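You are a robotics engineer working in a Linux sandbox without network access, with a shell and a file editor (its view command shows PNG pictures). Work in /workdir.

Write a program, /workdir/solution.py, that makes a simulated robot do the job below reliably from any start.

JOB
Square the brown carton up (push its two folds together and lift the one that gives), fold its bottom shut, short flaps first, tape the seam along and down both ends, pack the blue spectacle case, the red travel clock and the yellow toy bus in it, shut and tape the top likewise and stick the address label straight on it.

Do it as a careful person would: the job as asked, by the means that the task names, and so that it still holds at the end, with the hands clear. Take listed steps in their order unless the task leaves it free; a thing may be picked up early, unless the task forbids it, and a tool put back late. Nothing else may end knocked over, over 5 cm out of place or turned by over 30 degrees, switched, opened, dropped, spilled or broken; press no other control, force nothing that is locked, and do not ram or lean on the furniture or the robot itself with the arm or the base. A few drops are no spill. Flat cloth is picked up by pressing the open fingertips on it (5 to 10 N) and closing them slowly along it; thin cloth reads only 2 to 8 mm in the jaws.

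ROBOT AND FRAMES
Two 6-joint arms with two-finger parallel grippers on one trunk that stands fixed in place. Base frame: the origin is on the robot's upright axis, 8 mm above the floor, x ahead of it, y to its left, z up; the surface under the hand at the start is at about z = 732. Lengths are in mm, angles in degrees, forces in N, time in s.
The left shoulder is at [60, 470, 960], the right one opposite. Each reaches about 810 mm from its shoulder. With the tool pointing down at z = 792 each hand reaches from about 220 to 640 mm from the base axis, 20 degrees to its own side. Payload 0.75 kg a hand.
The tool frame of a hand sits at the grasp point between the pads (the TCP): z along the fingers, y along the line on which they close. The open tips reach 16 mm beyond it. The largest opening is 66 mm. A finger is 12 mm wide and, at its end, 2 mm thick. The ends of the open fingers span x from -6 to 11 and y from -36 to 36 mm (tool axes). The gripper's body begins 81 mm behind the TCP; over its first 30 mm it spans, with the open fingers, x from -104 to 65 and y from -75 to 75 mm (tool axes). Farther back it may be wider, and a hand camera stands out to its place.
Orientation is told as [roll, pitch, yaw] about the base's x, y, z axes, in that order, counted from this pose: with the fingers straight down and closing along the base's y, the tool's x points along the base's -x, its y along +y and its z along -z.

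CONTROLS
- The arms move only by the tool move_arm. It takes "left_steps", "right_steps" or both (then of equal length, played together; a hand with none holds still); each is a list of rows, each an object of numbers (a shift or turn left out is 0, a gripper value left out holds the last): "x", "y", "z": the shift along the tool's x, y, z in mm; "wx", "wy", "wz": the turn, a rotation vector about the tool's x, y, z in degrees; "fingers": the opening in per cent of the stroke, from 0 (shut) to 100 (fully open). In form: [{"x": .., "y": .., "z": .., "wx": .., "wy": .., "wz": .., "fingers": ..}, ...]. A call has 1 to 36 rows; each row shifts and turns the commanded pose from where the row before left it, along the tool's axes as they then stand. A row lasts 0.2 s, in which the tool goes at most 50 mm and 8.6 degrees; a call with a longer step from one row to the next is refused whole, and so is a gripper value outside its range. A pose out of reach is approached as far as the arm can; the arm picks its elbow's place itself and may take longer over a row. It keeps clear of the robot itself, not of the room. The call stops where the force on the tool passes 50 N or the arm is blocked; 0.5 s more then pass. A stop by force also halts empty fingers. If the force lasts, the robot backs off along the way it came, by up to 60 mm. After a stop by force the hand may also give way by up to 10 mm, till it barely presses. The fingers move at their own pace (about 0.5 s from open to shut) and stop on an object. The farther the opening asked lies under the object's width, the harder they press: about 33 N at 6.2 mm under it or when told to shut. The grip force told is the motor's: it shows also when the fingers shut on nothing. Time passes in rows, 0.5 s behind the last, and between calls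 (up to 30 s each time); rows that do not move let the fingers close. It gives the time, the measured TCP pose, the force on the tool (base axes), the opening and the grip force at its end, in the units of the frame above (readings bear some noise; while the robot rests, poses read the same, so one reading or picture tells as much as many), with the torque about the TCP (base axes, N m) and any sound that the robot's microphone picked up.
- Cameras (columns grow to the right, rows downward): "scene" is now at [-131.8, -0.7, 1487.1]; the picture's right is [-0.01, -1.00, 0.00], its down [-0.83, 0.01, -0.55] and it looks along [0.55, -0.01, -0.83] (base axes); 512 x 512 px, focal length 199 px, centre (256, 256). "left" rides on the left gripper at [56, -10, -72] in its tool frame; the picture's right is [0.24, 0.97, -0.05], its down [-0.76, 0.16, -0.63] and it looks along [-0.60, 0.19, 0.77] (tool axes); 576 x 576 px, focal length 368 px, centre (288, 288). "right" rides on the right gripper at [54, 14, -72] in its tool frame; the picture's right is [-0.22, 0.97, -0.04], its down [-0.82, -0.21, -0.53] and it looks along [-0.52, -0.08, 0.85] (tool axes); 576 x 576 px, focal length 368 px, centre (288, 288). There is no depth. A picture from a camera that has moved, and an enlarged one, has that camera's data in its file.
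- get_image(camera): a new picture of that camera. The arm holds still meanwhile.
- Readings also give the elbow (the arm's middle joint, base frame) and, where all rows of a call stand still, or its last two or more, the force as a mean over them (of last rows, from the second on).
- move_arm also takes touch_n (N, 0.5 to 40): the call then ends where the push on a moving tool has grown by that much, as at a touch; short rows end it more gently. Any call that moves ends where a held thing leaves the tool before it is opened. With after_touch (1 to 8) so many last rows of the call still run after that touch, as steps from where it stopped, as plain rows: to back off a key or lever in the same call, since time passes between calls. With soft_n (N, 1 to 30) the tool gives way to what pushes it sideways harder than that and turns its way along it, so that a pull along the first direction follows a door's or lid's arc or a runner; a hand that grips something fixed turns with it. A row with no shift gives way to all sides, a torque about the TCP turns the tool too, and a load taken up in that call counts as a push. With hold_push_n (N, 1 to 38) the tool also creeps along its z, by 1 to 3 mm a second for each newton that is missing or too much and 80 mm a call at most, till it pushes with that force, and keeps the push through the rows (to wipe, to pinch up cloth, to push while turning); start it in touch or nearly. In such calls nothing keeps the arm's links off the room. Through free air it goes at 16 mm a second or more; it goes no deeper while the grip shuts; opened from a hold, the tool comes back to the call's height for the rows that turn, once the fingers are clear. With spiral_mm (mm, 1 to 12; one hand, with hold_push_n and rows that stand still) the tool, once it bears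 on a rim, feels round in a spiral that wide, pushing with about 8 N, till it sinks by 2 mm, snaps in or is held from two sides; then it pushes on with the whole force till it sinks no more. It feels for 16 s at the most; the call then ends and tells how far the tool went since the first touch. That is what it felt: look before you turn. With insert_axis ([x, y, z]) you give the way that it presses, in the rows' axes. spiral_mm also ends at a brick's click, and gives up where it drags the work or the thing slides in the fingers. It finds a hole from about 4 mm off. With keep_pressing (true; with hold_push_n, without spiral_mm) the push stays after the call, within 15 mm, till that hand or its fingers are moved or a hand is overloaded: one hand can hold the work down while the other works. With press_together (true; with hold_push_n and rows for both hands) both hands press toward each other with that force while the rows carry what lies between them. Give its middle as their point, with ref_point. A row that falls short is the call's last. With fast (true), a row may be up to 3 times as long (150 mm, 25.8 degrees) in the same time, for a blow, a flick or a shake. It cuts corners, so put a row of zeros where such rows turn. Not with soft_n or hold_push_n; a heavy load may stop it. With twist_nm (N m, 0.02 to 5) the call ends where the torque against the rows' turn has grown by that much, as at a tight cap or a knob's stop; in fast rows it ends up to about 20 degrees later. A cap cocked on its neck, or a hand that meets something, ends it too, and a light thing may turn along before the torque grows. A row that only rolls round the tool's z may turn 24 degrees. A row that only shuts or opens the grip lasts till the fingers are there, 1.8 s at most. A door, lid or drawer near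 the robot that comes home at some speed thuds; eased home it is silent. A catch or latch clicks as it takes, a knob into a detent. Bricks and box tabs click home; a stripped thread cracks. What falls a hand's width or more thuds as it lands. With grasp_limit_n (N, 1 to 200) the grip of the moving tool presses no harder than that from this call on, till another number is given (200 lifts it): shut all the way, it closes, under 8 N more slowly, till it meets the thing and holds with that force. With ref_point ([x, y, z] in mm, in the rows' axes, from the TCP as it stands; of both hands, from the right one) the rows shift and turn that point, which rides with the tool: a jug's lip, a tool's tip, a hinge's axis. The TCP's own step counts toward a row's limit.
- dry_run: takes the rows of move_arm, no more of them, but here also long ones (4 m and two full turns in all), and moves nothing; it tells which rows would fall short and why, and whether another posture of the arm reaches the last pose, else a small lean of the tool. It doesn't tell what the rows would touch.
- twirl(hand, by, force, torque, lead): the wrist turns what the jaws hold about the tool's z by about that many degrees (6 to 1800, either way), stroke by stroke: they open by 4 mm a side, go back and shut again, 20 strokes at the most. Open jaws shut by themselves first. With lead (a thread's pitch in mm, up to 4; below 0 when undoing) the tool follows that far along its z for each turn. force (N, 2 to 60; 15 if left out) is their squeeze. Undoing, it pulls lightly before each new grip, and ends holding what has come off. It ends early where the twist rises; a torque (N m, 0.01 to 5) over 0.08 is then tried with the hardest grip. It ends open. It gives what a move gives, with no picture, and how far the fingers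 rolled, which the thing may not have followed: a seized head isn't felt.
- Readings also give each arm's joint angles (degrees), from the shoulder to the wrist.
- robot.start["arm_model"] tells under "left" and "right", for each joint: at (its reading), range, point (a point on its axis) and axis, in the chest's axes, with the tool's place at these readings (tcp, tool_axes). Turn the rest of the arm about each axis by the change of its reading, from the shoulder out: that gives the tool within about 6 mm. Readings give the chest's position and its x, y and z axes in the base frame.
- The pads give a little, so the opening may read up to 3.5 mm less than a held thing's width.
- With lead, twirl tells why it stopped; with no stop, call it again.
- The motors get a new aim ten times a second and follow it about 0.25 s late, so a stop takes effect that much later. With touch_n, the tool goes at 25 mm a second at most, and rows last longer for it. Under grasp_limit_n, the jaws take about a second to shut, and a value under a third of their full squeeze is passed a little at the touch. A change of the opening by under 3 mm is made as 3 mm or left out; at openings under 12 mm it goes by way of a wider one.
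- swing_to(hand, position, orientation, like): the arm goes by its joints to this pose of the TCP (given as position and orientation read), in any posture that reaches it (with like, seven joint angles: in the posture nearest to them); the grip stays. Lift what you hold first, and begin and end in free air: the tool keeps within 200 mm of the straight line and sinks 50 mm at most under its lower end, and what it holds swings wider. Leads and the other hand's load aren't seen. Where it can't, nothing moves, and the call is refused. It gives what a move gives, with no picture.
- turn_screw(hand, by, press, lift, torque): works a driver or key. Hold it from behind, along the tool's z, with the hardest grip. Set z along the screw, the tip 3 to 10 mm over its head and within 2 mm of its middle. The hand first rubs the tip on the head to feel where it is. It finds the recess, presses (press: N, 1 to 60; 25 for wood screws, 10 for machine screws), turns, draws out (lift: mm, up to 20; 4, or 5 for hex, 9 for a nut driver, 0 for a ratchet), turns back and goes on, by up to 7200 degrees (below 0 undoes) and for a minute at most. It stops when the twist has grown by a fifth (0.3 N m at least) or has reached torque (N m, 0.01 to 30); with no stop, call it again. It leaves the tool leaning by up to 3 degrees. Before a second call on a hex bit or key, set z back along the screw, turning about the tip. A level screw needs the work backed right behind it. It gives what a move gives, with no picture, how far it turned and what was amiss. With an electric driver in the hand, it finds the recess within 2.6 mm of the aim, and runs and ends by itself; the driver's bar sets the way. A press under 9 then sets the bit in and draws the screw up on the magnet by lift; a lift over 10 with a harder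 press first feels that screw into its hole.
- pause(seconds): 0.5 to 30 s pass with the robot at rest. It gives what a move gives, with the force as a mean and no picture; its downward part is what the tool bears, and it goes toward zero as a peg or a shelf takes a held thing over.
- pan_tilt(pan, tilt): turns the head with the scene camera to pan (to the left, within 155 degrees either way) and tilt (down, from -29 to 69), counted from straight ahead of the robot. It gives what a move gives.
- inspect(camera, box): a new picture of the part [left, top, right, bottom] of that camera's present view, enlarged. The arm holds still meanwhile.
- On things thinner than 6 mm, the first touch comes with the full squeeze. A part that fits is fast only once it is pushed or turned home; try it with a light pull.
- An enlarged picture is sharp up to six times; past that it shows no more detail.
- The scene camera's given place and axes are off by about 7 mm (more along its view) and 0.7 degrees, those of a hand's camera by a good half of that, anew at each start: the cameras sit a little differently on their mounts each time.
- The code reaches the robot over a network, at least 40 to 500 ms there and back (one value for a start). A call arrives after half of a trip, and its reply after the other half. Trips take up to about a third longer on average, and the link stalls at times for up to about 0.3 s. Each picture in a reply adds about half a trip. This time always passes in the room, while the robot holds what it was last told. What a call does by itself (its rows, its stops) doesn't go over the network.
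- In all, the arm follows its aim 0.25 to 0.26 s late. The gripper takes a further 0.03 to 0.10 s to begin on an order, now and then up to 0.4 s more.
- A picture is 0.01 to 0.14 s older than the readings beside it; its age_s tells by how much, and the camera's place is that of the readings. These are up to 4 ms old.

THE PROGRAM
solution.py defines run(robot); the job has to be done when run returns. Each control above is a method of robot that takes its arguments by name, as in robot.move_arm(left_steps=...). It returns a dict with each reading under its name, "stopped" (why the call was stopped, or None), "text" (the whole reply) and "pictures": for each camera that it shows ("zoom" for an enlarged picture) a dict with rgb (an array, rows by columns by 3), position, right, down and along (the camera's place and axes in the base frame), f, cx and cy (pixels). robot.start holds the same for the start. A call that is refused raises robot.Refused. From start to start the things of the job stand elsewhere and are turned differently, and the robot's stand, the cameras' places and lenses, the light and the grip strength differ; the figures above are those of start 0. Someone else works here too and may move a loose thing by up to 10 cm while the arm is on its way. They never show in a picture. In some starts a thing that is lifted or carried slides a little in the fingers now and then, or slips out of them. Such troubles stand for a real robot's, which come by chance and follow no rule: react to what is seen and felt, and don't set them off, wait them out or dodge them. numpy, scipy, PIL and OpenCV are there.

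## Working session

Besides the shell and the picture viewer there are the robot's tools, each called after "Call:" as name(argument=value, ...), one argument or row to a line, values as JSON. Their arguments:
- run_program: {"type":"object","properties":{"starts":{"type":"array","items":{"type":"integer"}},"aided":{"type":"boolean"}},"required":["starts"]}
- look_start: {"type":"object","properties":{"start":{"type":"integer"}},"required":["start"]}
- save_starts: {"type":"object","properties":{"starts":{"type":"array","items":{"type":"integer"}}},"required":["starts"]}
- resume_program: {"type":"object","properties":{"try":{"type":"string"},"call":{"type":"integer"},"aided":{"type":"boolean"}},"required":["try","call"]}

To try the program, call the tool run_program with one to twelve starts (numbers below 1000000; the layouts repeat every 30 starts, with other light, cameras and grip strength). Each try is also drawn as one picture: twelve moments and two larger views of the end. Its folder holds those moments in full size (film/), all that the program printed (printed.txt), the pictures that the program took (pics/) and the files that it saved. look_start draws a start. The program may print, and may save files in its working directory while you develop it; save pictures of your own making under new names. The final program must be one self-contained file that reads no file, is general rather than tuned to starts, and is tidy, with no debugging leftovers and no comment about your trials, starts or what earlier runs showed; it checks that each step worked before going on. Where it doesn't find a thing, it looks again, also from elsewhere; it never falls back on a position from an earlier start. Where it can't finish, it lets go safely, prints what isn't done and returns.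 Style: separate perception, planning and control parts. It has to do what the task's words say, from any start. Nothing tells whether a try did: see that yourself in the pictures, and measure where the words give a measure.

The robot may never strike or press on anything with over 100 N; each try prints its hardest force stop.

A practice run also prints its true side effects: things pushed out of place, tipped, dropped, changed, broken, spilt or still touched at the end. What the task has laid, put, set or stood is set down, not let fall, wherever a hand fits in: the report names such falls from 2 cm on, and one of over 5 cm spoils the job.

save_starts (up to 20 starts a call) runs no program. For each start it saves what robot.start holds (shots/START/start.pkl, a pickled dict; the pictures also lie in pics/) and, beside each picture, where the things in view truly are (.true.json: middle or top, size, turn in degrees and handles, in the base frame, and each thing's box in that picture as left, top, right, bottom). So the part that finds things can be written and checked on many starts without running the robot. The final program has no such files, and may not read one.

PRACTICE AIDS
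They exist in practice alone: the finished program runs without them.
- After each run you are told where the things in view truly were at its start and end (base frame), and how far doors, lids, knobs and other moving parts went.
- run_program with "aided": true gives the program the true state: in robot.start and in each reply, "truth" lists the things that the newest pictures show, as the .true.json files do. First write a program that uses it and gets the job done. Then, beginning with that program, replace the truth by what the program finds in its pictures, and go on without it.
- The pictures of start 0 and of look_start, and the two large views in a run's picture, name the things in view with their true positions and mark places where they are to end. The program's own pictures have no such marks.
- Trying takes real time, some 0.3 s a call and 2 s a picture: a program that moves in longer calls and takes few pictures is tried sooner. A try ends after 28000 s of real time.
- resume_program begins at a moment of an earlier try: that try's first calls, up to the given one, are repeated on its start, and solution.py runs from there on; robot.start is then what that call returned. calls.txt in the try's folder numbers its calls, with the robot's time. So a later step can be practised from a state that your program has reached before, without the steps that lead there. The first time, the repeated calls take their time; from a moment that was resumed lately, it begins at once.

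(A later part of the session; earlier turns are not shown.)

```bash
cd /workdir && cat src/m_control.py && sed -n 1,120p src/i_plan_steps.py && cat tmp/x8.py
```

```text
# ======================================================================================
# Control
# ======================================================================================

class Arm(Kinematics):
    """What is known of one arm: its readings, where it is meant to be, and the command that holds it there."""

    def __init__(self, side, calibration, reply):
        super().__init__(side)
        self.calibration, self.load = calibration, NO_LOAD
        self.read(reply)
        self.forget_command()
        self.opening = self.width

    def read(self, reply):
        turn = Rotation.from_euler('xyz', reply[self.side + '_orientation'], degrees=True).as_matrix()
        reading = Pose(vec(*reply[self.side + '_position']), turn @ TOOL_DOWN)
        self.q_read = self.inverse(reading, np.delete(reply[self.side + '_joint angles'], 2))
        self.width = reply[self.side + '_gripper_width']
        self.force = vec(*reply[self.side + '_force'])

    def forget_command(self):
        """After a stop the command is only roughly known, till the next swing sets it anew."""
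        self.command, self.sure = self.forward(self.q_read), False
        self.q_aim, self.moving, self.push = self.q_read, np.zeros(6), NO_PUSH

    @property
    def zeros(self):
        return self.calibration.joints(self.side)

    @property
    def q(self):
        return self.q_read + self.zeros

    @property
    def pose(self):
        return self.forward(self.q)

    @property
    def tip(self):
        return self.pose.at(TIP)

    @property
    def aim(self):
        return self.forward(self.q_aim + self.zeros)

    @property
    def shortfall(self):
        """The way from the fingertips to where they are meant to be."""
        return self.aim.at(TIP) - self.tip

    def solids(self):
        return hand_solids(self.pose, self.width) + [link.corners() for link in self.links(self.q)]

    def boxes(self):
        return hand_boxes(self.pose) + self.links(self.q) + self.load.placed(self.pose)

    def command_for(self, pose, push, moving):
        q = self.inverse(pose, self.q_aim) - self.zeros
        return self.forward(q + self.lead(q, moving, push, self.load))

    def next_row(self, pose, width, push):
        q = self.inverse(pose, self.q_aim) - self.zeros
        self.moving = np.clip(self.moving + (q - self.q_aim) / 0.15, -1, 1)
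        command = self.command_for(pose, push, self.moving)
        step = self.command.inverse() @ command
        shift, turn = step.p, to_rotvec(step.R)
        shift, turn = shift / max(1.0, norm(shift) / 49), turn / max(1.0, norm(turn) / 8.4)
        self.command, self.q_aim, self.push = self.command @ Pose(shift, from_rotvec(turn)), q, push
        row = dict(zip(('x', 'y', 'z', 'wx', 'wy', 'wz'), np.round((*shift, *turn), 4).tolist()))
        if width is not None:
            self.opening, row['fingers'] = width, float(np.clip(100 * width / WIDEST, 0, 100))
        return row


class Rig:
    """The robot's controls, with the sag and the friction of the soft joints allowed for."""

    def __init__(self, robot):
        self.robot = robot
        self.calibration = Calibration()
        self.arms = {side: Arm(side, self.calibration, robot.start) for side in SIDES}
        self.wide_view = None
        self.heard = []

    def _take(self, reply):
        for arm in self.arms.values():
            arm.read(reply)
        self.heard += re.findall(r'\w+', ' '.join(re.findall(r'heard: (.*)', reply['text'])))
        return reply

    def _rows(self, goals, step, turn):
        """Rows that take the hands through their goals side by side."""
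        rows = {side: [] for side in goals}
        for index in range(max(map(len, goals.values()))):
            legs, count = [], 1
            for side, own in goals.items():
                arm, goal = self.arms[side], own[min(index, len(own) - 1)]
                end = goal._replace(pose=goal.pose or arm.aim)
                legs.append((arm, Goal(arm.aim, arm.opening, arm.push), end))
                distance, angle = arm.command.gap(arm.command_for(end.pose, end.push, arm.moving))
                count = max(count, int(np.ceil(max(distance / step, angle / turn))))
            for share in np.arange(1, count + 1) / count:
                for arm, start, end in legs:
                    rows[arm.side].append(arm.next_row(*start.toward(end, share)))
        return rows

    def move(self, step=36.0, turn=7.0, rest=0, **orders):
        """Lead one hand or both (left=..., right=...) through poses or goals; False if that was stopped.

        Other orders are passed on to the robot."""
        goals = {side: as_goals(orders.pop(side)) for side in SIDES if side in orders}
        rows = {side: own + [{'x': 0.0}] * rest for side, own in self._rows(goals, step, turn).items()}
        for first in range(0, len(next(iter(rows.values()))), 36):
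            part = {side + '_steps': own[first:first + 36] for side, own in rows.items()}
            reply = self._take(self.robot.move_arm(**part, **orders))
            if reply['stopped']:
                for side in SIDES if 'measured one' in reply['stopped'] else goals:
                    self.arms[side].forget_command()
                return False
            for side in goals:
                self.arms[side].sure &= side + ' hand out of reach' not in reply['text'] and 'hold_push_n' not in orders
        return True

    def grip(self, **widths):
        """Set the jaws of one hand or both, with the arms at rest."""
        return self.move(rest=2, **{side: Goal(None, width, self.arms[side].push) for side, width in widths.items()})

    def swing(self, side, pose):
        """Go to a pose in free air by the robot's own means, which also sets the command anew."""
        arm = self.arms[side]
        q = arm.inverse(pose) - arm.zeros
        moving = np.clip(q - arm.q_read, -1, 1)
        command = arm.forward(q + arm.lead(q, moving, NO_PUSH, arm.load))
        orientation = Rotation.from_matrix(command.R @ TOOL_DOWN).as_euler('xyz', degrees=True)
        try:
            reply = self._take(self.robot.swing_to(hand=side, position=command.p.tolist(),
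                                                   orientation=orientation.tolist(), like=np.insert(q, 2, 0).tolist()))
        except self.robot.Refused:
            return False
        arm.forget_command()
        if not reply['stopped']:
            arm.command, arm.sure, arm.q_aim, arm.moving = command, True, q, moving
        return arm.sure

    def turn_head(self, pan, tilt):
        self._take(self.robot.pan_tilt(pan=pan, tilt=tilt))
        self._take(self.robot.pause(seconds=0.5))
        self.wide_view = Picture.from_reply(self.robot.get_image(camera='scene')['pictures']['scene'])

    def raw_view(self, point, reach):
        """An enlarged picture of what lies within some mm of a point, with the camera as it is told."""
        size = self.wide_view.rgb.shape[0]
        half = int(np.clip(reach * self.wide_view.scale(point), 30, size / 2))
        left, top = np.clip(self.wide_view.project(point).astype(int) - half, 0, size - 2 * half).tolist()
        reply = self.robot.inspect(camera='scene', box=[left, top, left + 2 * half, top + 2 * half])
        return Picture.from_reply(reply['pictures']['zoom'])

    def view(self, point, reach):
        """The same with the calibrated camera, and the mask of what the robot itself hides."""
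        picture = self.raw_view(point, reach).corrected(self.calibration.camera)
        solids = [solid for arm in self.arms.values() for solid in arm.solids()]
        picture.hidden = picture.cover(solids + TRUNK_SOLIDS, 1 + 4 * picture.scale(point))
        return picture

    def hand_view(self, side):
        """A picture from a hand's camera, likewise."""
        arm, picture = self.arms[side], Picture.from_reply(self.robot.get_image(camera=side)['pictures'][side])
        picture.camera = arm.pose @ arm.forward(arm.q_read).inverse() @ picture.camera
        picture.hidden = picture.cover(hand_solids(arm.pose, arm.width)[:2] + TRUNK_SOLIDS, 15)
        return picture


# ======================================================================================
# Planning: where the hands go in each step
# ======================================================================================

PARKED = {'left': tip_pose((250, 440, 1030), tool_axes(0, 10)),
          'right': tip_pose((270, -530, 1110), tool_axes(-15, 30))}
# Fingertips (x, y, z, facing, lean, roll) of the left and the right hand as they are shown to the camera.
SHOWN = [((400, 120, 880, 120, 20, 120), (360, -180, 880, 90, 20, 130)),
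         ((330, 90, 880, 180, 20, 170), (320, -370, 880, 90, 20, 140)),
         ((300, -80, 880, -90, 40, -130), (300, -480, 880, 60, 40, 130)),
         ((250, 50, 1000, -150, 60, -170), (320, -200, 1000, 120, 20, 150)),
         ((390, 140, 880, -120, 40, -150), (250, -80, 1000, 90, 60, 140)),
         ((240, 190, 1000, -90, 20, -130), (350, -90, 880, 90, 40, 130)),
         ((300, 250, 880, -90, 40, -140), (260, -130, 1000, -120, 20, -120)),
         ((300, -60, 880, -90, 40, -130), (310, -510, 880, -120, 0, -70))]


def choose_place(scene, options, slacks):
    """The first good place for the carton, and the items that have to be put aside for it.

    slacks(place, boxes) yields what has to hold. The first option is where the carton is, for which less will do."""
    def best(places, but):
        slack = least(functools.partial(slacks, boxes=scene.boxes(but)))
        return best_of(places, lambda place: slack(place) / (0.35 if place is options[0] else 0.8))

    free = best(options, ITEMS)
    if not free:
        return free
    as_it_is = best(options, ())
    if as_it_is.slack < min(free.slack, 0.8):
        in_the_way = [thing for thing in scene.lying(ITEMS)
                      if best([free.option], set(ITEMS) - {thing.kind}).slack < min(free.slack, 1)]
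        later = scene.imagined(as_it_is.option)
        if not as_it_is or all(plan_aside(scene, thing) or not plan_item_grasp(later, thing) for thing in in_the_way):
            return free._replace(option=(free.option, [thing.kind for thing in in_the_way]))
    return as_it_is._replace(option=(as_it_is.option, []))


def from_above(pose):
    return [pose.shifted(65 * UP), pose.shifted(30 * UP), pose]


def plan_touch(scene, side, near):
    """A pose with the shut fingers on a free spot of the table."""
    places = scene.places(near, 200, 25)
    places = places[scene.edge_distance(places) > 50]
    room = Room(side, scene.boxes() + [scene.carton.box], 0)
    return room.choose(([tip_pose(place, tool_axes(-45 * SIDES[side], 5))]
                        for place in sorted(places, key=lambda place: norm(place[:2] - near))), 35)


def plan_peek(scene, side, spot):
    """A pose from which a hand's camera sees a spot on the table that is hidden from the head's."""
    room = Room(side, scene.boxes() + [scene.carton.box, scene.top(-60)])
    axes = (tool_axes(-SIDES[side] * facing, lean) for facing, lean in around((105, 135, 75, 45), (-10, 5, -25)))
    return room.choose(([Pose(spot - each @ IN_SIGHT, each)] for each in axes), 30)


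class FoldGrip(namedtuple('FoldGrip', 'side lean roll rise', defaults=[0.0])):
    """The upper edges of the fingertips, set into one of the lying carton's two folds or a little higher."""

    def edge(self, tool):
        return tool.at((8.2 if self.roll else -1.7, 0, TIP[2]))

    def pose(self, carton, back=0.0, up=0.0):
        """The tool's pose at the fold, or back and up from it; never lower than with the fingertips on the table."""
        sign = SIDES[self.side]
        spot = carton.tube.at(-sign * (LENGTH * EX + WIDTH * carton.across) / 2) + carton.base.R @ (-sign * back, 0, up)
        spot[2] = max(spot[2], carton.base.p[2] + 10 * sin(self.lean)) + self.rise
        axes = tool_axes(carton.base.yaw + 90 - 90 * sign, self.lean, self.roll)
        return Pose(spot - self.edge(Pose(np.zeros(3), axes)), axes)


FOLD_GRIPS = {'left': [FoldGrip('left', lean, 0) for lean in (27, 25, 30)],
              'right': [FoldGrip('right', 20, 180), FoldGrip('right', 28, 0), FoldGrip('right', 15, 180)]}
FOLD_WIDTHS = {'left': 14, 'right': 44}
BACKSTOP = FoldGrip('left', 40, 0, 6)
HALF_OPEN, PAST_SQUARE, OVERBENT = 60.0, 91.0, 135.0


def plan_opening(carton, boxes):
    """How each hand takes its fold of the lying carton."""
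    shapes = [carton._replace(corner=corner) for corner in (carton.corner, 35, HALF_OPEN)]
    grips, slack = {}, 1.0
    for side, options in FOLD_GRIPS.items():
        room = Room(side, boxes, FOLD_WIDTHS[side])
        choice = best_of(options, lambda grip: room.slack([grip.pose(carton, 10), *map(grip.pose, shapes)]))
        if not choice:
            return choice
        grips[side], slack = choice.option, min(slack, choice.slack)
    return Choice(grips, min(slack, Blocks([ROBOT_PLATE]).gaps(shapes[1].outline()).min() / 20 - 0.4))


@functools.lru_cache(maxsize=None)
def sites(table):
    """Places for the standing carton within reach of both hands, the best first."""
    near = around(either_way(75, 15), either_way(80, 20), either_way(15, 5))
    far = around(either_way(80, 20), (0, -110, 110, -140, 150, 190, 230), (0, -15, -30, -45))
    return [upright(395 + x, y - 90, table, yaw - 44) for x, y, yaw in near + far]


def plan_lift_by_flap(carton, site, boxes):
    """Poses in which the right hand nears the carton's upper or back flap, pinches it, lifts it and stands it on a site."""
    def way(turn, tilt, roll):
        def pinch(shape, tilt=0):
            hinge = shape.hinge(BACK)
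            return tip_pose(hinge.at((0, -2 - tilt / 4, 26)), hinge.R @ rot_x(tilt) @ tool_axes(0, 0, roll) @ rot_y(turn))

        grasp, down = pinch(carton, tilt), pinch(carton._replace(base=site, lying=False))
        return [grasp.shifted(carton.tube.R @ (0, 0, 60)), grasp, pinch(carton, min(tilt, 10)).shifted(lift * UP),
                down.shifted(36 * UP), down]

    tilts, lift = ((25, 35), 130) if carton.lying else ((0,), 36)
    return Room('right', boxes, 50).choose(way(*values) for values in around(either_way(45, 15), tilts, (0, 180)))


def plan_bending_place(scene, carton, right, boxes):
    """The carton moved to where there is room to bend it past square and to pick it up."""
    rooms = {side: Room(side, boxes, FOLD_WIDTHS[side]) for side in SIDES}
    site = upright(385, -125, scene.table, -42)
def _ob(self, grips, carton):
    def snap():
        self.rig.raw_view(carton.base.at((100,0,90)),220); log('   ',*[f"{h} {f0(x.tip)} F{f0(x.force)}" for h,x in self.arms.items()], truth_line(self.rig.robot.fresh))
    right = {'right': grips['right']}
    backed = {'left': BACKSTOP, **right}
    self.press_folds({'left': BACKSTOP._replace(lean=grips['left'].lean), **right}, carton, [HALF_OPEN], 7)
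    carton = plan_bending_place(self.scene, carton, grips['right'], self.scene.boxes()).option or carton
    self.press_folds(backed, carton, (HALF_OPEN, 75, PAST_SQUARE), 7, down=2); snap()
    self.press_folds(backed, carton, [PAST_SQUARE], 5, down=20); snap()
    for away in ((5, 20), (20, 100), (110, 140)):
        self.rig.move(left=BACKSTOP.pose(carton, *away)); snap()
    for c in (95,100,108):
        self.press_folds(right, carton, [c], 3, down=20, step=6); snap()
    raise Trouble('end')
Squaring.overbend=_ob
```

```bash
cd /workdir && cat src/f_carton.py | head -90; cat runs/101_start5/printed.txt | tail -50
```

```text
# ======================================================================================
# Perception: the carton
# ======================================================================================

LENGTH, WIDTH, DEPTH, FLAP, BOARD = 210.0, 140.0, 101.0, 70.0, 3.5
FRONT, RIGHT, BACK, LEFT = range(4)
HALF_WALLS = [vec(LENGTH / 2, 0, DEPTH / 2), vec(WIDTH / 2, 0, DEPTH / 2 - BOARD)] * 2
END, SIDE = LENGTH / 2 + BOARD, WIDTH / 2 + BOARD
TAPE_WIDTH = 48.0
FLAT = 2.0      # the angle at the folds of a flat carton


class Carton(namedtuple('Carton', 'base lying corner flaps under')):
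    """The carton's place and shape.

    `base` is on the table with x along the long walls, from left to right: under the left fold while
    the carton lies, else under its middle. `corner` is the angle between the front and the left wall.
    `flaps` tells how far inward each flap at the free end is bent, `under` the same for the other end."""

    @classmethod
    def flat(cls, base):
        return cls(base, True, FLAT, np.zeros(4), 0.0)

    @classmethod
    def standing(cls, base, under, flaps=0.0):
        return cls(base, False, 90.0, np.zeros(4) + flaps, under)

    @property
    def across(self):
        return vec(cos(self.corner), sin(self.corner), 0)

    @property
    def tube(self):
        """The frame in the middle of the walls: y toward the back wall, z toward the free end."""
        if self.lying:
            fold = self.base @ Pose(BOARD * UP, rot_x(90))
            return Pose(fold.at(LENGTH / 2 * EX + WIDTH / 2 * self.across), fold.R)
        return self.base.shifted((DEPTH / 2 + (BOARD if self.under else FLAP)) * UP)

    @property
    def rim(self):
        """The frame between the hinges of the long flaps at the free end."""
        return self.tube @ upright(0, 0, DEPTH / 2, 0)

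    def wall(self, k):
        """The frame in the middle of a wall's inner face: y inward, z toward the free end."""
        is_long = k in (FRONT, BACK)
        wall = upright(*(-WIDTH / 2 * self.across), 0) if is_long else upright(LENGTH / 2, 0, 0, self.corner)
        return self.tube @ upright(0, 0, 0, 180 * (k in (BACK, LEFT))) @ wall

    def hinge(self, k):
        return self.wall(k) @ upright(0, 0, HALF_WALLS[k][2], 0)

    def panels(self):
        """For each wall: itself, its free flap and its other flap."""
        panels = []
        for k, (angle, half) in enumerate(zip(self.flaps, HALF_WALLS)):
            wall, side = self.wall(k), half[0] - 3
            panels += [Box(wall, -half - BOARD * EY, half),
                       Box(wall @ Pose(half * UP, rot_x(-angle)), vec(-side, -BOARD, 0), vec(side, 0, FLAP)),
                       Box(wall @ Pose(-half * UP, rot_x(self.under)), vec(-side, -BOARD, -FLAP), vec(side, 0, 0))]
        return panels

    def solids(self):
        return [panel.corners() for panel in self.panels()]

    @property
    def box(self):
        corners = self.base.local(np.vstack(self.solids()))
        return Box(self.base, corners.min(0), corners.max(0))

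    @property
    def middle(self):
        return self.tube.p

    def outline(self):
        """Points along the edges of the board."""
        return self.base.at(carton_outline(self.lying, round(self.corner), tuple(np.round(self.flaps)), self.under))

    @property
    def shut(self):
        return self.flaps.min() > 85

    def lines(self, picture, spacing=14):
        """The edges that the camera can see: of the board or, on a shut carton, of its outline and the tape."""
        panels = self.panels()
        if self.shut:
            tape = self.rim.at(box_corners((-END, -TAPE_WIDTH / 2, BOARD), (END, TAPE_WIDTH / 2, BOARD)))
            return Lines.joined([silhouettes(picture, [solid], spacing) for solid in (tape, np.vstack(self.solids()))])
        sides, top, bottom = [(0, 1), (2, 3), (4, 5), (6, 7)], [(1, 5), (3, 7)], [(0, 4), (2, 6)]
FAILED square_up #85 Trouble('end')
```

```bash
cd /workdir && cat dev/s.sh dev/l.sh; bash dev/l.sh '101_start5' | tail -30; sed -n 120,150p src/i_plan_steps.py; cat src/b_robot.py | sed -n 1,177p
```

```text
#!/bin/bash
# short log without the truth's angles
bash /workdir/dev/l.sh "$@" | sed 's/ [a-z]*f=[-0-9]*//g; s/ [a-z]w=[0-9]*//g; s/<<lambda>//; s/colours_in<//' | grep -v '^  File'
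#!/bin/bash
# l.sh RUNGLOB [from-checkpoint]
for d in /workdir/runs/$1; do echo "## $(basename $d)"; if [ -n "$2" ] && grep -q "== $2 done" $d/log.txt; then sed -n "/== $2 done/,\$p" $d/log.txt; else cat $d/log.txt; fi | grep -v '^    \|^Traceback' | sed 's/view look_at_carton<_look2/view/; s/\.0\([],  ]\)/\1/g; s/, /,/g' | cut -c1-200; done
#59 t=116 view bw=178 [360,-204,747] -89 0
  carton q=0.30 len=3827 [356,-203,747] yaw -89.3 corner 4 [0,0,0,0]
#60 t=116 view bw=178 [360,-204,747] -89 0
  carton q=0.30 len=3723 [358,-204,747] yaw -89.1 corner 2 [0,0,0,0]
room 2.37 [0,0,0]
#63 t=134 view bw=178 lw=2 [360,-204,747] -89 0
  carton q=0.30 len=3452 [356,-204,747] yaw -89 corner 2 [0,0,0,0]
#64 take_folds L [354,-90,748] sf[0,1,-1] F[-2,4,6] w14 R [362,-460,747] sf[-2,0,0] F[-2,-1,10] w44
#65 take_folds R [362,-450,750] sf[-2,3,0] F[1,-2,-2] w44
height -0.0
#66 press_folds L [355,-91,748] sf[-1,1,0] F[-2,11,8] w14 R [359,-450,750] sf[1,1,0] F[0,-8,-1] w44
#67 press_folds L [355,-91,748] sf[-1,1,0] F[1,12,5] w14 R [358,-447,776] sf[2,2,1] F[1,-12,0] w44
#68 press_folds L [355,-91,748] sf[-1,1,0] F[0,11,13] w14 R [360,-416,840] sf[-1,3,-1] F[-1,-10,5] w44
span 13 0.5
#69 press_folds L [355,-92,754] sf[-1,2,-1] F[3,4,-3] w14 R [361,-381,869] sf[-2,2,-2] F[-1,-7,8] w44
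#70 press_folds L [347,-158,753] sf[8,7,2] F[-1,3,1] w14 R [357,-361,886] sf[2,-6,-1] F[-1,-2,3] w44
#72 press_folds L [347,-159,753] sf[8,8,1] F[1,-1,-1] w14 R [357,-361,886] sf[2,-6,-1] F[1,2,18] w44
#74 _ob L [357,-147,775] sf[-2,1,-4] F[3,-4,-1] w14
#76 _ob L [355,-132,853] sf[0,1,-1] F[3,-3,-2] w14
#78 _ob L [357,-42,892] sf[-4,1,0] F[2,-3,0] w14
#80 press_folds R [348,-359,873] sf[11,2,12] F[0,0,1] w44
#82 press_folds R [345,-348,869] sf[13,3,14] F[0,-2,0] w44
#84 press_folds R [342,-330,863] sf[16,4,16] F[-1,0,-1] w44
  File "solution.py",line 3442,in run
  File "solution.py",line 2349,in attempts
  File "solution.py",line 2886,in square_up
  File "solution.py",line 3459,in _ob
<run_path>.Trouble: end

PRINT FAILED square_up #85 Trouble('end')
    site = upright(385, -125, scene.table, -42)

    def slacks(moved):
        shapes = [moved._replace(corner=corner) for corner in (HALF_OPEN, PAST_SQUARE, OVERBENT)]
        yield rooms['left'].slack([BACKSTOP.pose(moved)])
        yield scene.edge_distance(moved.middle) / 50 - 1.2
        yield rooms['left'].blocks.gaps(np.vstack([shape.outline() for shape in shapes])).min() / 12
        yield rooms['right'].slack([right.pose(shape) for shape in shapes])
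        yield plan_lift_by_flap(shapes[1], site, boxes).slack

    return best_of((carton._replace(base=carton.base @ upright(x, y, 0, turn)) for x, y, turn in
                    around((0, 30, 60, 90), either_way(25, 25), either_way(12, 12))), least(slacks))


def plan_flat_place(scene):
    """Where the flat carton can be opened, as near as may be to where it lies."""
    carton, start = scene.carton, dragged_at(scene.carton)
    points = start.local(carton.outline())

    def slacks(moved, boxes):
        blocks = Blocks(boxes)
        yield Kinematics('left').margin(Kinematics('left').inverse(FOLD_GRIPS['left'][-1].pose(moved))) / 12
        yield scene.edge_distance(moved.base.at([(0, 0, 0), (LENGTH + WIDTH, 0, 0)])).min() / 40 - 1.5
        needed = np.minimum(blocks.gaps(start.at(points)) - 3, 7)
        yield all((blocks.gaps(start.toward(dragged_at(moved), share).at(points)) >= needed - brushing).all()
                  for share, brushing in ((1, 0), (0.5, 10), (0.75, 10), (0.25, 10)))
        opening = plan_opening(moved, boxes)
        yield opening.slack - 0.1
        yield plan_bending_place(scene, moved, opening.option['right'], boxes).slack

    options = [carton._replace(base=upright(x, y, scene.table, yaw))
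# ======================================================================================
# The robot's model
# ======================================================================================

SIDES = {'left': 1.0, 'right': -1.0}
OTHER = {'left': 'right', 'right': 'left'}
TOOL_DOWN = np.diag([-1.0, 1.0, -1.0])
UPPER_ARM, FOREARM, HAND, CRANK = 305.9, 300.0, 199.7, 11.31
TIP = vec(3.2, 0, 16)                               # the middle of the fingertips, in tool axes
WIDEST = 66.0
IN_SIGHT = vec(-125, 10, 175)                       # a point amid the view of a hand's camera, in tool axes
JOINT_RANGE = np.array([[-175, 175], [-104, 70], [2, 166], [-175, 175], [-105, 126], [-175, 175]], float)
STIFFNESS = vec(90, 330, 160, 62, 90, 20)           # of the joints, N m per radian
SAG = vec(0, 0.135, 0.135, 0.8, 0.5, 0)             # degrees per N m of the arm's own weight
FRICTION = vec(0.28, 0, 0, 0.15, 0.13, 0.28)        # degrees by which a joint trails ...
LOAD_FRICTION = vec(0, 0.085, 0.11, 0, 0, 0)        # ... and the same per N m of weight
EYE = vec(-130, 0, 1490)                            # about where the head's camera is
ROBOT_PLATE = Box(upright(0, 0, 0, 0), vec(-300, -700, 800), vec(172, 700, 835))
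ARM_BASES = [Box(upright(60, 470 * sign, 835, 45), vec(-88, -88, 0), vec(88, 88, 80)) for sign in SIDES.values()]
HAND_BLOCKS = [((-22, -75, -113), (15, 75, -81)),   # in tool axes: rail, motor, bracket, camera
               ((-46, -30, -185), (25, 30, -105)),
               ((-125, -26, -160), (-40, 26, -91)),
               ((15, -18, -95), (65, 18, -66))]


def tool_axes(facing, lean, roll=0.0):
    """Tool axes with the fingers leaning from straight down toward a compass direction.

    With no roll the jaws close across that direction and the hand's bracket is on top."""
    return rot_z(facing) @ rot_y(-lean) @ TOOL_DOWN @ rot_z(roll)


def tip_pose(tip, axes):
    """The tool's pose that brings the middle of the fingertips to a point."""
    return Pose(np.asarray(tip, float) - axes @ TIP, axes)


def finger_hull(width, side, length):
    """The corners of one finger's last `length` mm, in tool axes."""
    corners = []
    for back in (0.0, length):
        for x in (-1.7 - 0.39 * back, 8.2 + 0.23 * back):
            for y in (0.1 * back, 1.7 + 0.41 * back):
                corners.append((x, side * (width / 2 + y), TIP[2] - back))
    return np.array(corners)


def hand_solids(tool, width):
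    """The convex pieces of a hand, each as its corners."""
    pieces = [finger_hull(width, side, 62) for side in (1, -1)]
    pieces += [box_corners((-26, side * width / 2, -81), (22, side * (width / 2 + 27), -46)) for side in (1, -1)]
    return [tool.at(piece) for piece in pieces + [box_corners(*block) for block in HAND_BLOCKS]]


def hand_boxes(tool):
    fingers = ((-22, -55, -81), (20, 55, TIP[2]))
    return [Box(tool, vec(*low), vec(*high)) for low, high in HAND_BLOCKS + [fingers]]


def edge_points(corners, spacing=22):
    """Points along the twelve edges of a solid whose corners are ordered as a box's."""
    points = [corners]
    for a, b in itertools.combinations(range(8), 2):
        if a ^ b in (1, 2, 4):
            points.append(np.linspace(corners[a], corners[b], int(norm(corners[b] - corners[a]) / spacing) + 2)[1:-1])
    return np.vstack(points)


TRUNK_SOLIDS = [edge_points(box.corners(), 30) for box in (ROBOT_PLATE, *ARM_BASES)]


@functools.lru_cache(maxsize=None)
def hand_points(width):
    """Points all over a hand, in tool axes."""
    return np.vstack([edge_points(piece) for piece in hand_solids(upright(0, 0, 0, 0), width)])


def link_box(start, end, radius):
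    along = unit(end - start)
    axes = rot_z(heading(along)) @ rot_y(heading((along[2], norm(along[:2]))))
    return Box(Pose(start, axes), vec(-radius, -radius, -radius), vec(radius, radius, norm(end - start) + 0.6 * radius))


class Load(namedtuple('Load', 'boxes weight centre contact')):
    """What a hand carries, in tool axes, and the point with which it pushes on things."""

    @classmethod
    def held_by(cls, tool, boxes, weight, contact=None):
        boxes = [box._replace(pose=tool.inverse() @ box.pose) for box in boxes]
        return cls(boxes, weight, boxes[0].corners().mean(0), TIP if contact is None else tool.local(contact))

    def placed(self, tool):
        return [box._replace(pose=tool @ box.pose) for box in self.boxes]


NO_LOAD = Load([], 0.0, TIP, TIP)
NO_PUSH = np.zeros(3)


class Goal(namedtuple('Goal', 'pose width push', defaults=(None, None, NO_PUSH))):
    """Where a hand is to go (None: it stays), its opening (None: as it is) and the force that it is to exert there."""

    def toward(self, other, share):
        width = None if other.width is None else self.width + share * (other.width - self.width)
        return Goal(self.pose.toward(other.pose, share), width, self.push + share * (other.push - self.push))


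def as_goals(way):
    return [Goal(step) if isinstance(step, Pose) else step for step in (way if isinstance(way, list) else [way])]


class Kinematics:
    """One arm: waist, shoulder, elbow and a three-joint wrist."""

    def __init__(self, side):
        self.side = side
        self.sense = -SIDES[side]
        self.shoulder = vec(60, 470 * SIDES[side], 960)

    def chain(self, q):
        """The tool's pose, and for each joint a point on its axis and the axis."""
        s = self.sense
        waist = rot_z(s * q[0])
        elbow = self.shoulder + waist @ rot_y(q[1] + CRANK)[:, 2] * UPPER_ARM
        forearm = waist @ rot_y(q[1] + q[2]) @ rot_z(s * q[3])
        wrist = elbow + forearm[:, 2] * FOREARM
        tool = forearm @ rot_y(q[4]) @ rot_z(s * q[5])
        points = np.array([self.shoulder, self.shoulder, elbow, wrist, wrist, wrist])
        axes = np.array([s * UP, waist[:, 1], waist[:, 1], s * forearm[:, 2], forearm[:, 1], s * tool[:, 2]])
        return Pose(wrist + tool[:, 2] * HAND, tool), points, axes

    def forward(self, q):
        return self.chain(q)[0]

    def links(self, q):
        """Boxes round the upper arm and the forearm."""
        joints = self.chain(q)[1]
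        return [link_box(joints[0], joints[2], 55), link_box(joints[2], joints[3], 36)]

    def inverse(self, pose, near=None):
        """Joint angles for a pose; the elbow comes out straight where it is out of reach."""
        s = self.sense
        w = pose.p - pose.R[:, 2] * HAND - self.shoulder
        d = np.clip(norm(w), 30, UPPER_ARM + FOREARM - 1e-3)
        waist, lean = heading(w), heading((w[2], np.hypot(w[0], w[1])))
        upper = lean - np.degrees(np.arccos((UPPER_ARM ** 2 + d * d - FOREARM ** 2) / (2 * UPPER_ARM * d)))
        fore = lean + np.degrees(np.arccos((FOREARM ** 2 + d * d - UPPER_ARM ** 2) / (2 * FOREARM * d)))
        m = (rot_z(waist) @ rot_y(fore)).T @ pose.R
        q = vec(s * waist, upper - CRANK, fore - upper + CRANK, s * heading(m[:2, 2]),
                np.degrees(np.arccos(np.clip(m[2, 2], -1, 1))), s * heading((-m[2, 0], m[2, 1])))
        flipped = vec(*q[:3], wrap(q[3] + 180), -q[4], wrap(q[5] + 180))
        if near is not None and np.abs(flipped - near).sum() < np.abs(q - near).sum():
            return flipped
        return q

    @staticmethod
    def margin(q):
        """The degrees left to a joint's end, a straight elbow or a straight wrist; the shoulder's count twice."""
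        to_ends = (np.minimum(q - JOINT_RANGE[:, 0], JOINT_RANGE[:, 1] - q) * (1, 2, 1, 1, 1, 1)).min()
        return float(min(to_ends, q[2] - CRANK - 12, abs(q[4]) - 8))

    def lead(self, q, moving, push, load):
        """How far the command must lie beyond the angles q for the soft joints to get there.

        `moving` is each joint's sense of motion, `push` the force that the hand is to exert."""
        tool, points, axes = self.chain(q)

        def torque(point, force):
            return np.einsum('ij,ij->i', np.cross(point - points, force), axes) / 1000

        own = (torque(points[2], 11.8 * UP) * vec(1, 1, 0, 0, 0, 0) + torque(points[3], 6.9 * UP)
               + torque(tool.at((-10, 0, 80 - HAND)), 7.8 * UP))
        added = torque(tool.at(load.centre), load.weight * UP) + torque(tool.at(load.contact), push)
        friction = (FRICTION + LOAD_FRICTION * np.abs(own + added)) * moving
        return SAG * own + friction + np.degrees(added / STIFFNESS)
```

```bash
cd /workdir && bash dev/l.sh '091_start5' | grep -A7 '^span' | head -40; for s in 1 6 8 9 10 11 15 16 17 21 26; do echo "# $s"; bash dev/l.sh "091_start$s" | grep -B2 -A2 'overbend L' | cut -c1-130; done
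```

```text
span 13 1.1
#68 press_folds L [356,-92,753] sf[-2,1,0] F[1,5,-3] w14 R [360,-382,869] sf[-1,1,-2] F[0,-7,7] w44
#69 press_folds L [348,-158,753] sf[7,6,1] F[-2,4,1] w14 R [357,-362,887] sf[2,-6,-2] F[0,-2,4] w44
#70 press_folds L [348,-160,754] sf[7,9,0] F[2,-2,0] w14 R [357,-362,886] sf[1,-6,-1] F[2,1,16] w44
#71 overbend L [358,-43,893] sf[-4,1,-2] F[3,-3,0] w14
#72 press_folds R [345,-272,834] sf[12,1,10] F[0,-1,1] w44
#73 overbend R [359,-384,954] sf[0,1,1] F[0,0,-1] w44
#74 t=167 view bw=146 lw=34 [336,-101,747] -83 0
# 1
#86 press_folds L [312,-185,742] sf[17,2,5] F[-9,14,5] w14 R [441,-364,880] sf[2,-2,-4] F[2,-3,11] w44
#87 press_folds L [312,-186,742] sf[17,3,5] F[-10,12,8] w14 R [441,-363,880] sf[3,-3,-4] F[2,-2,21] w44
#88 overbend L [272,-91,889] sf[-1,2,-5] F[2,-3,-1] w14
#89 press_folds R [391,-282,841] sf[1,-2,-6] F[0,-5,26] w45
#90 overbend R [453,-380,944] sf[-2,1,1] F[0,0,-1] w44
# 6
# 8
#73 press_folds L [400,-131,742] sf[9,7,1] F[-2,4,0] w14 R [400,-330,874] sf[3,-9,-1] F[-2,0,5] w44
#74 press_folds L [399,-132,743] sf[10,9,0] F[-3,5,2] w14 R [399,-330,874] sf[4,-10,-1] F[1,1,14] w45
#75 overbend L [414,-14,878] sf[-1,0,2] F[1,-2,0] w14
#76 press_folds R [402,-243,837] sf[4,0,-5] F[-3,-6,20] w44
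#77 overbend R [402,-354,941] sf[1,0,1] F[0,0,-1] w44
# 9
# 10
#252 press_folds L [406,-48,757] sf[1,1,-1] F[4,2,-3] w14 R [345,-253,888] sf[-3,0,1] F[-3,-6,5] w44
#253 press_folds L [405,-48,757] sf[2,1,-2] F[2,1,-2] w14 R [344,-253,888] sf[-2,0,1] F[4,-2,15] w44
#254 overbend L [442,59,896] sf[-2,-1,-3] F[3,-2,0] w14
#255 press_folds R [362,-173,839] sf[10,12,9] F[-10,-13,14] w44
#256 overbend R [339,-267,956] sf[-2,0,3] F[0,0,-1] w44
# 11
# 15
#160 press_folds L [349,-152,750] sf[-7,-4,4] F[-1,9,0] w14 R [320,-365,887] sf[-1,-5,-2] F[-4,-5,14] w44
#161 press_folds L [349,-152,750] sf[-7,-3,4] F[0,6,0] w14 R [320,-365,887] sf[-1,-5,-2] F[1,-1,20] w44
#162 overbend L [355,-45,889] sf[-2,-1,2] F[2,-2,0] w14
#163 press_folds R [328,-274,848] sf[2,0,-4] F[-4,-6,24] w44
#164 overbend R [317,-384,951] sf[0,-1,3] F[0,0,-1] w44
# 16
#118 press_folds L [434,-72,744] sf[1,3,1] F[-2,9,1] w14 R [420,-282,878] sf[0,-2,-2] F[-6,-6,10] w45
#119 press_folds L [435,-72,745] sf[1,3,0] F[0,5,0] w14 R [419,-282,878] sf[0,-2,-2] F[0,-3,15] w44
#120 overbend L [445,43,886] sf[-2,-3,-4] F[2,-2,0] w14
#121 press_folds R [425,-188,839] sf[1,1,-5] F[-3,-5,18] w44
#122 overbend R [420,-298,944] sf[-1,0,1] F[0,0,-1] w44
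# 17
#70 press_folds L [399,-43,762] sf[3,3,-1] F[-2,7,0] w14 R [325,-241,893] sf[1,1,0] F[-3,-5,5] w44
#71 press_folds L [399,-43,762] sf[3,3,-1] F[-1,4,-1] w14 R [325,-241,893] sf[1,0,0] F[0,-2,16] w44
#72 overbend L [443,63,900] sf[-1,0,-2] F[3,-2,-1] w14
#73 press_folds R [357,-155,855] sf[3,5,-3] F[-3,-6,17] w44
#74 overbend R [318,-256,960] sf[2,1,3] F[0,0,-1] w44
# 21
# 26cat: /workdir/runs/091_start6/log.txt: No such file or directory
cat: /workdir/runs/091_start9/log.txt: No such file or directory
cat: /workdir/runs/091_start11/log.txt: No such file or directory
cat: /workdir/runs/091_start21/log.txt: No such file or directory
cat: /workdir/runs/091_start26/log.txt: No such file or directory
```

```bash
cd /workdir && cat dev/sub.py && cat > tmp/e.py <<'EOF'
import sys; sys.path.insert(0,'/workdir/dev')
from sub import *
sub('i_', """        axes = tool_axes(carton.base.yaw + 90 - 90 * sign, self.lean, self.roll)
""", """        straightened = np.interp(carton.corner, (HALF_OPEN, PAST_SQUARE), (0, 17 * (sign < 0)))
        axes = tool_axes(carton.base.yaw + 90 - 90 * sign, self.lean - straightened, self.roll)
""")
sub('p_', """[PAST_SQUARE], 5, down=20)""", """[PAST_SQUARE], 5, down=14)""")
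sub('p_', """        self.press_folds(right, carton, [108], 3, down=20, step=6)
        self.press_folds(right, carton, (120, OVERBENT), 4, down=12)
""", """        self.press_folds(right, carton, (105, 120, OVERBENT), 4, down=12)
""")
EOF
python3 tmp/e.py; grep -n "down=12" tmp/src_091/p_job.py; python3 build.py square_up 091_start5 58
```

```text
def sub(f,a,b,n=1):
    import glob
    f=glob.glob('/workdir/src/'+f+'*')[0]; s=open(f).read(); assert s.count(a)>=1 and (n==0 or s.count(a)==n),(f,s.count(a),a); open(f,'w').write(s.replace(a,b))
def between(f,a,b,new):
    import glob
    f=glob.glob('/workdir/src/'+f+'*')[0]; s=open(f).read(); i=s.index(a); j=s.index(b,i+1) if b else len(s); open(f,'w').write(s[:i]+new+s[j:])
113:        self.press_folds(right, carton, (105, 120, OVERBENT), 4, down=12)
/workdir/runs/091_start5 []
```

Call:
resume_program(
  try="091_start5",
  call=58,
  aided=true,
)

```text
start 5: the program ran to its end; ended at 167 s after 17 calls; force stops 0; side effects: none; picture: runs/102_start5/film.png
truly, at the start (base frame, mm): brown carton middle [360.0, -204.0, 747.0], turned -89.0 degrees; blue spectacle case middle [367.0, 181.0, 764.0], turned -167.0 degrees; brown carton inside top [315.0, -205.0, 819.0], turned -89.0 degrees; red travel clock middle [522.0, 252.0, 758.0], turned -119.0 degrees; yellow toy bus middle [310.0, -5.0, 764.0], turned 15.0 degrees; address label middle [515.0, -9.0, 821.0], turned -69.0 degrees; brown carton left top flap middle [442.0, -168.0, 754.0], turned to 0.0 degrees (shut 90.0, open 0.0); brown carton front top flap middle [446.0, -203.0, 747.0], turned to 0.0 degrees (shut 90.0, open 0.0); brown carton left wall middle [359.0, -169.0, 754.0], turned to 2.0 degrees (shut 90.0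, open 0.0); brown carton back wall middle [362.0, -344.0, 756.0], turned to 178.0 degrees (shut 90.0, open 0.0); brown carton back top flap middle [448.0, -343.0, 756.0], turned to 0.0 degrees (shut 90.0, open 0.0); brown carton left bottom flap middle [277.0, -170.0, 754.0], turned to 0.0 degrees (shut 90.0, open 0.0); brown carton front bottom flap middle [274.0, -205.0, 747.0], turned to 0.0 degrees (shut 90.0, open 0.0); brown carton back bottom flap middle [276.0, -345.0, 756.0], turned to 0.0 degrees (shut 90.0, open 0.0); label feeder middle [539.0, 1.0, 783.0], turned -69.0 degrees; parcel leaflet middle [719.0, -317.0, 878.0], turned -85.0 degrees
truly, at the end (base frame, mm): brown carton middle [361.0, -264.0, 747.0], turned -90.0 degrees; blue spectacle case middle [367.0, 181.0, 764.0], turned -167.0 degrees; red travel clock middle [522.0, 252.0, 758.0], turned -119.0 degrees; yellow toy bus middle [310.0, -5.0, 764.0], turned 15.0 degrees; address label middle [515.0, -9.0, 821.0], turned -69.0 degrees; brown carton back wall middle [361.0, -284.0, 890.0], turned to 98.1 degrees (shut 90.0, open 0.0); brown carton right wall middle [362.0, -381.0, 818.0], turned to 81.9 degrees (shut 90.0, open 0.0); brown carton back top flap middle [447.0, -283.0, 890.0], turned to 0.0 degrees (shut 90.0, open 0.0); brown carton back bottom flap middle [275.0, -285.0, 890.0], turned to 0.0 degrees (shut 90.0, open 0.0); brown carton left wall middle [360.0, -167.0, 819.0], turned to 81.9 degrees (shut 90.0, open 0.0); brown carton right top flap middle [444.0, -380.0, 818.0], turned to -0.0 degrees (shut 90.0, open 0.0); brown carton right bottom flap middle [279.0, -382.0, 818.0], turned to -0.0 degrees (shut 90.0, open 0.0); brown carton left bottom flap middle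 [278.0, -168.0, 819.0], turned to 0.0 degrees (shut 90.0, open 0.0); brown carton left top flap middle [442.0, -167.0, 819.0], turned to 0.0 degrees (shut 90.0, open 0.0); label feeder middle [539.0, 1.0, 783.0], turned -69.0 degrees; brown carton front bottom flap middle [274.0, -265.0, 747.0], turned to 0.0 degrees (shut 90.0, open 0.0)
truly, parts that move: brown carton left top flap turns from 90 (shut) to 0 (open) degrees: 0 at the start, 0 to 0 on the way, 0 at the end; brown carton front top flap turns from 90 (shut) to 0 (open) degrees: 0 at the start, 0 to 0.4 on the way, 0.4 at the end; brown carton left wall turns from 90 (shut) to 0 (open) degrees: 2 at the start, 2 to 135 on the way, 81.9 at the end; brown carton back wall turns from 90 (shut) to 0 (open) degrees: 178 at the start, 45 to 178 on the way, 98.1 at the end; brown carton back top flap turns from 90 (shut) to 0 (open) degrees: 0 at the start, 0 to 0 on the way, 0 at the end; brown carton left bottom flap turns from 90 (shut) to 0 (open) degrees: 0 at the start, 0 to 0 on the way, 0 at the end; brown carton front bottom flap turns from 90 (shut) to 0 (open) degrees: 0 at the start, 0 to 0 on the way, 0 at the end; brown carton back bottom flap turns from 90 (shut) to 0 (open) degrees: 0 at the start, 0 to 0 on the way, 0 at the end
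```

```bash
cd /workdir && cat > tmp/e.py <<'EOF'
import sys; sys.path.insert(0,'/workdir/dev')
from sub import *
sub('p_', """        left, right = grips['left']._replace(rise=rises['left']), grips['right']._replace(rise=rises['right'] - self.undercut)
""", """        left = grips['left']._replace(rise=rises['left'])
        right = grips['right']._replace(rise=rises['right'] - self.undercut if carton.corner < 7 else 0)
""")
EOF
python3 tmp/e.py; python3 build.py : ; cd dev; cat sim.py | head -60; (time OMP_NUM_THREADS=1 timeout 560 python3 sim.py square_up: all > ../tmp/sim_all.txt 2>&1); tail -70 ../tmp/sim_all.txt | cut -c1-220
```

```text
"""kinematic dry run on the true layouts: sim.py STEPS STARTS [-v]"""
import sys,time,traceback,types; sys.path.insert(0,'/workdir/dev')
import lib
from lib import *
DB=pickle.load(open('/workdir/dev/db.pkl','rb')); V='-v' in sys.argv
SAID=[]
lib.log=print if V else (lambda *a:SAID.append(' '.join(map(str,a))) if a[0] in os.environ.get('SAY','').split() else None); lib.truth_line=lambda T:''; lib.print=lib.log
Kinematics.lead=lambda s,*a:np.zeros(6)
class Fake:
    class Refused(Exception): pass
    def __init__(s,st):
        s.start=pickle.load(open(f'/workdir/shots/{st}/start.pkl','rb')); s.fresh={}; s.rows=0; s.notes=[]; s.z=DB[st]['z']
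        s.q={h:six(s.start[h+'_joint angles']) for h in SIDES}; s.p={h:Kinematics(h).forward(s.q[h]) for h in SIDES}; s.w=dict.fromkeys(SIDES,66.); s.start=s.rep()
    def rep(s):
        r=dict(s.start); r['pictures']=dict.fromkeys(('zoom','scene'),s.start['pictures']['scene']); r['stopped']=None; r['text']='heard: rip\nheard: snap'
        for h in SIDES:
            p=Kinematics(h).forward(s.q[h]); p=p.shifted(UP*max(0,s.z-p.at(TIP)[2]))
            r[h+'_position']=list(p.p); r[h+'_orientation']=list(Rotation.from_matrix(p.R@TOOL_DOWN).as_euler('xyz',degrees=True)); r[h+'_joint angles']=np.insert(s.q[h],2,0); r[h+'_gripper_width']=s.w[h]
        return r
    def where(s): return '>'.join(f.name for f in traceback.extract_stack() if '_all' in f.filename and f.name not in ('move','attempts'))
    def put(s,h,p,near,jump):
        K=Kinematics(h); q=K.inverse(p,near); s.p[h]=p
        if K.margin(q)<-3: s.notes.append(f'REACH {h} {s.where()}'); lib.log('reach',f0(q))
        elif jump and np.abs(q-s.q[h]).max()>35: s.notes.append(f'JUMP {h} {s.where()}')
        s.q[h]=q
    def swing_to(s,hand,position,orientation,like): s.put(hand,Pose(vec(*position),R_from_rpy(orientation)),six(like),False); return s.rep()
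    def move_arm(s,**k):
        n=max(len(k.get(h+'_steps',[])) for h in SIDES); s.rows+=n+4
        for i in range(n):
            hs=[h for h in SIDES if h+'_steps' in k]
            for h in hs:
                r=k[h+'_steps'][i]; s.put(h,s.p[h]@Pose(vec(*[r.get(a,0) for a in 'xyz']),from_rotvec([r.get('w'+a,0) for a in 'xyz'])),s.q[h],True)
                if 'fingers' in r: s.w[h]=r['fingers']*.66
            if s.job.scene.things and i%2==(n-1)%2:
                for h in hs:
                    o=Kinematics(OTHER[h]); qo=s.q[OTHER[h]]; g=Room(h,s.job.scene.fixtures()+hand_boxes(o.forward(qo))[:4]+o.links(qo),s.w[h]).gaps(s.q[h])
                    if g.min()<2 and not (g.argmin()==2 and 'take_label' in s.where()): s.notes.append(f"HIT {h} {'leaflet feeder label plate baseL baseR rail motor bracket camera upper fore'.split()[g.argmin()]} {s.where()}")
        return s.rep()
    def inspect(s,**k): return {'pictures':s.rep()['pictures']}
    get_image=inspect
    def __getattr__(s,n): return lambda **k:s.rep()
lib._move=Rig.move
for a in sys.argv[3:]:
    if a.endswith('.py'): exec(open(a).read(),vars(lib))
def make(st):
    job=Job(Fake(st)); job.rig.robot.job=job; d=DB[st]; sc=job.scene; z=d['z']
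    def survey():
        for n,v in d.items():
            if n.isupper(): k=getattr(lib,n); sc.things[k]=Thing(k,upright(v[0],v[1],z,v[2]),vec(v[3],v[3],v[4]),0)
        sc.carton=Carton.flat(upright(*d['carton'][:2],z,d['carton'][2]))
    def look(guess,**k): sc.carton=guess; return guess
    sc.survey=survey; sc.look_for=lambda k,*a,**kw:sc.things[k]; sc.look_at_carton=look
    c=job.rig.calibration; c.table=z; c.see_fingers=lambda *a:True; c.solve=lambda:None
    job.rig.turn_head(0,0); survey()
    exec(open('/workdir/dev/stubs.py').read(),{**vars(lib),'job':job,'sc':sc,'lib':lib})
    return job
def one(st):
    SAID.clear(); job=make(st); t=time.time(); names=sys.argv[1].split(','); out=''
    if ':' in names[0]:
        N=[n for n,_ in Job.STEPS]; lo,hi=names[0].split(':'); names=N[N.index(lo) if lo else 0:N.index(hi)+1 if hi else None]
0 7s sim862 [395, -90, -44]   
1 19s sim1006 [350, -150, -39]   
2 11s sim949 [410, -130, -44]   
3 19s sim993 [365, -170, -44]   
4 9s sim935 [395, -90, -44]   HIT left feeder square_up>make_room>slide_flat_carton>drag>advance; HIT left label square_up>make_room>slide_flat_carton>drag>advance
5 23s sim946 [350, -150, -39]   
6 9s sim866 [425, -90, -44]   
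7 7s sim853 [395, -90, -44]   
8 10s sim876 [410, -90, -39]   
9 40s sim1046 [335, -230, -44]   HIT left plate stick_label>lay_label>take_label>settle>bring_to_site>carry>squeeze
10 8s sim916 [395, -90, -44]   
11 13s sim1033 [365, -110, -44]   
12 7s sim873 [395, -90, -44]   
13 8s sim924 [395, -90, -44]   
14 7s sim885 [395, -90, -44]   
15 35s sim1027 [350, -170, -49]   
16 11s sim1042 [395, -90, -44]   
17 10s sim956 [395, -130, -44]   
18 29s sim1118 [415, -230, -44]   
19 9s sim922 [395, -90, -44]   
20 12s sim922 [425, -90, -44]   
21 12s sim1025 [350, -110, -49]   
22 9s sim987 [395, -90, -44]   HIT left plate pack>pack_item>put_aside>pull_nearer>drag>advance
23 9s sim930 [395, -90, -44]   
24 15s sim960 [425, -90, -44]   
25 8s sim894 [395, -90, -44]   
26 13s sim927 [350, -130, -44]   
27 8s sim903 [395, -90, -44]   
28 8s sim910 [395, -90, -44]   
29 9s sim954 [395, -90, -44]   
real	3m20.303s
user	6m29.944s
sys	0m0.147s
```

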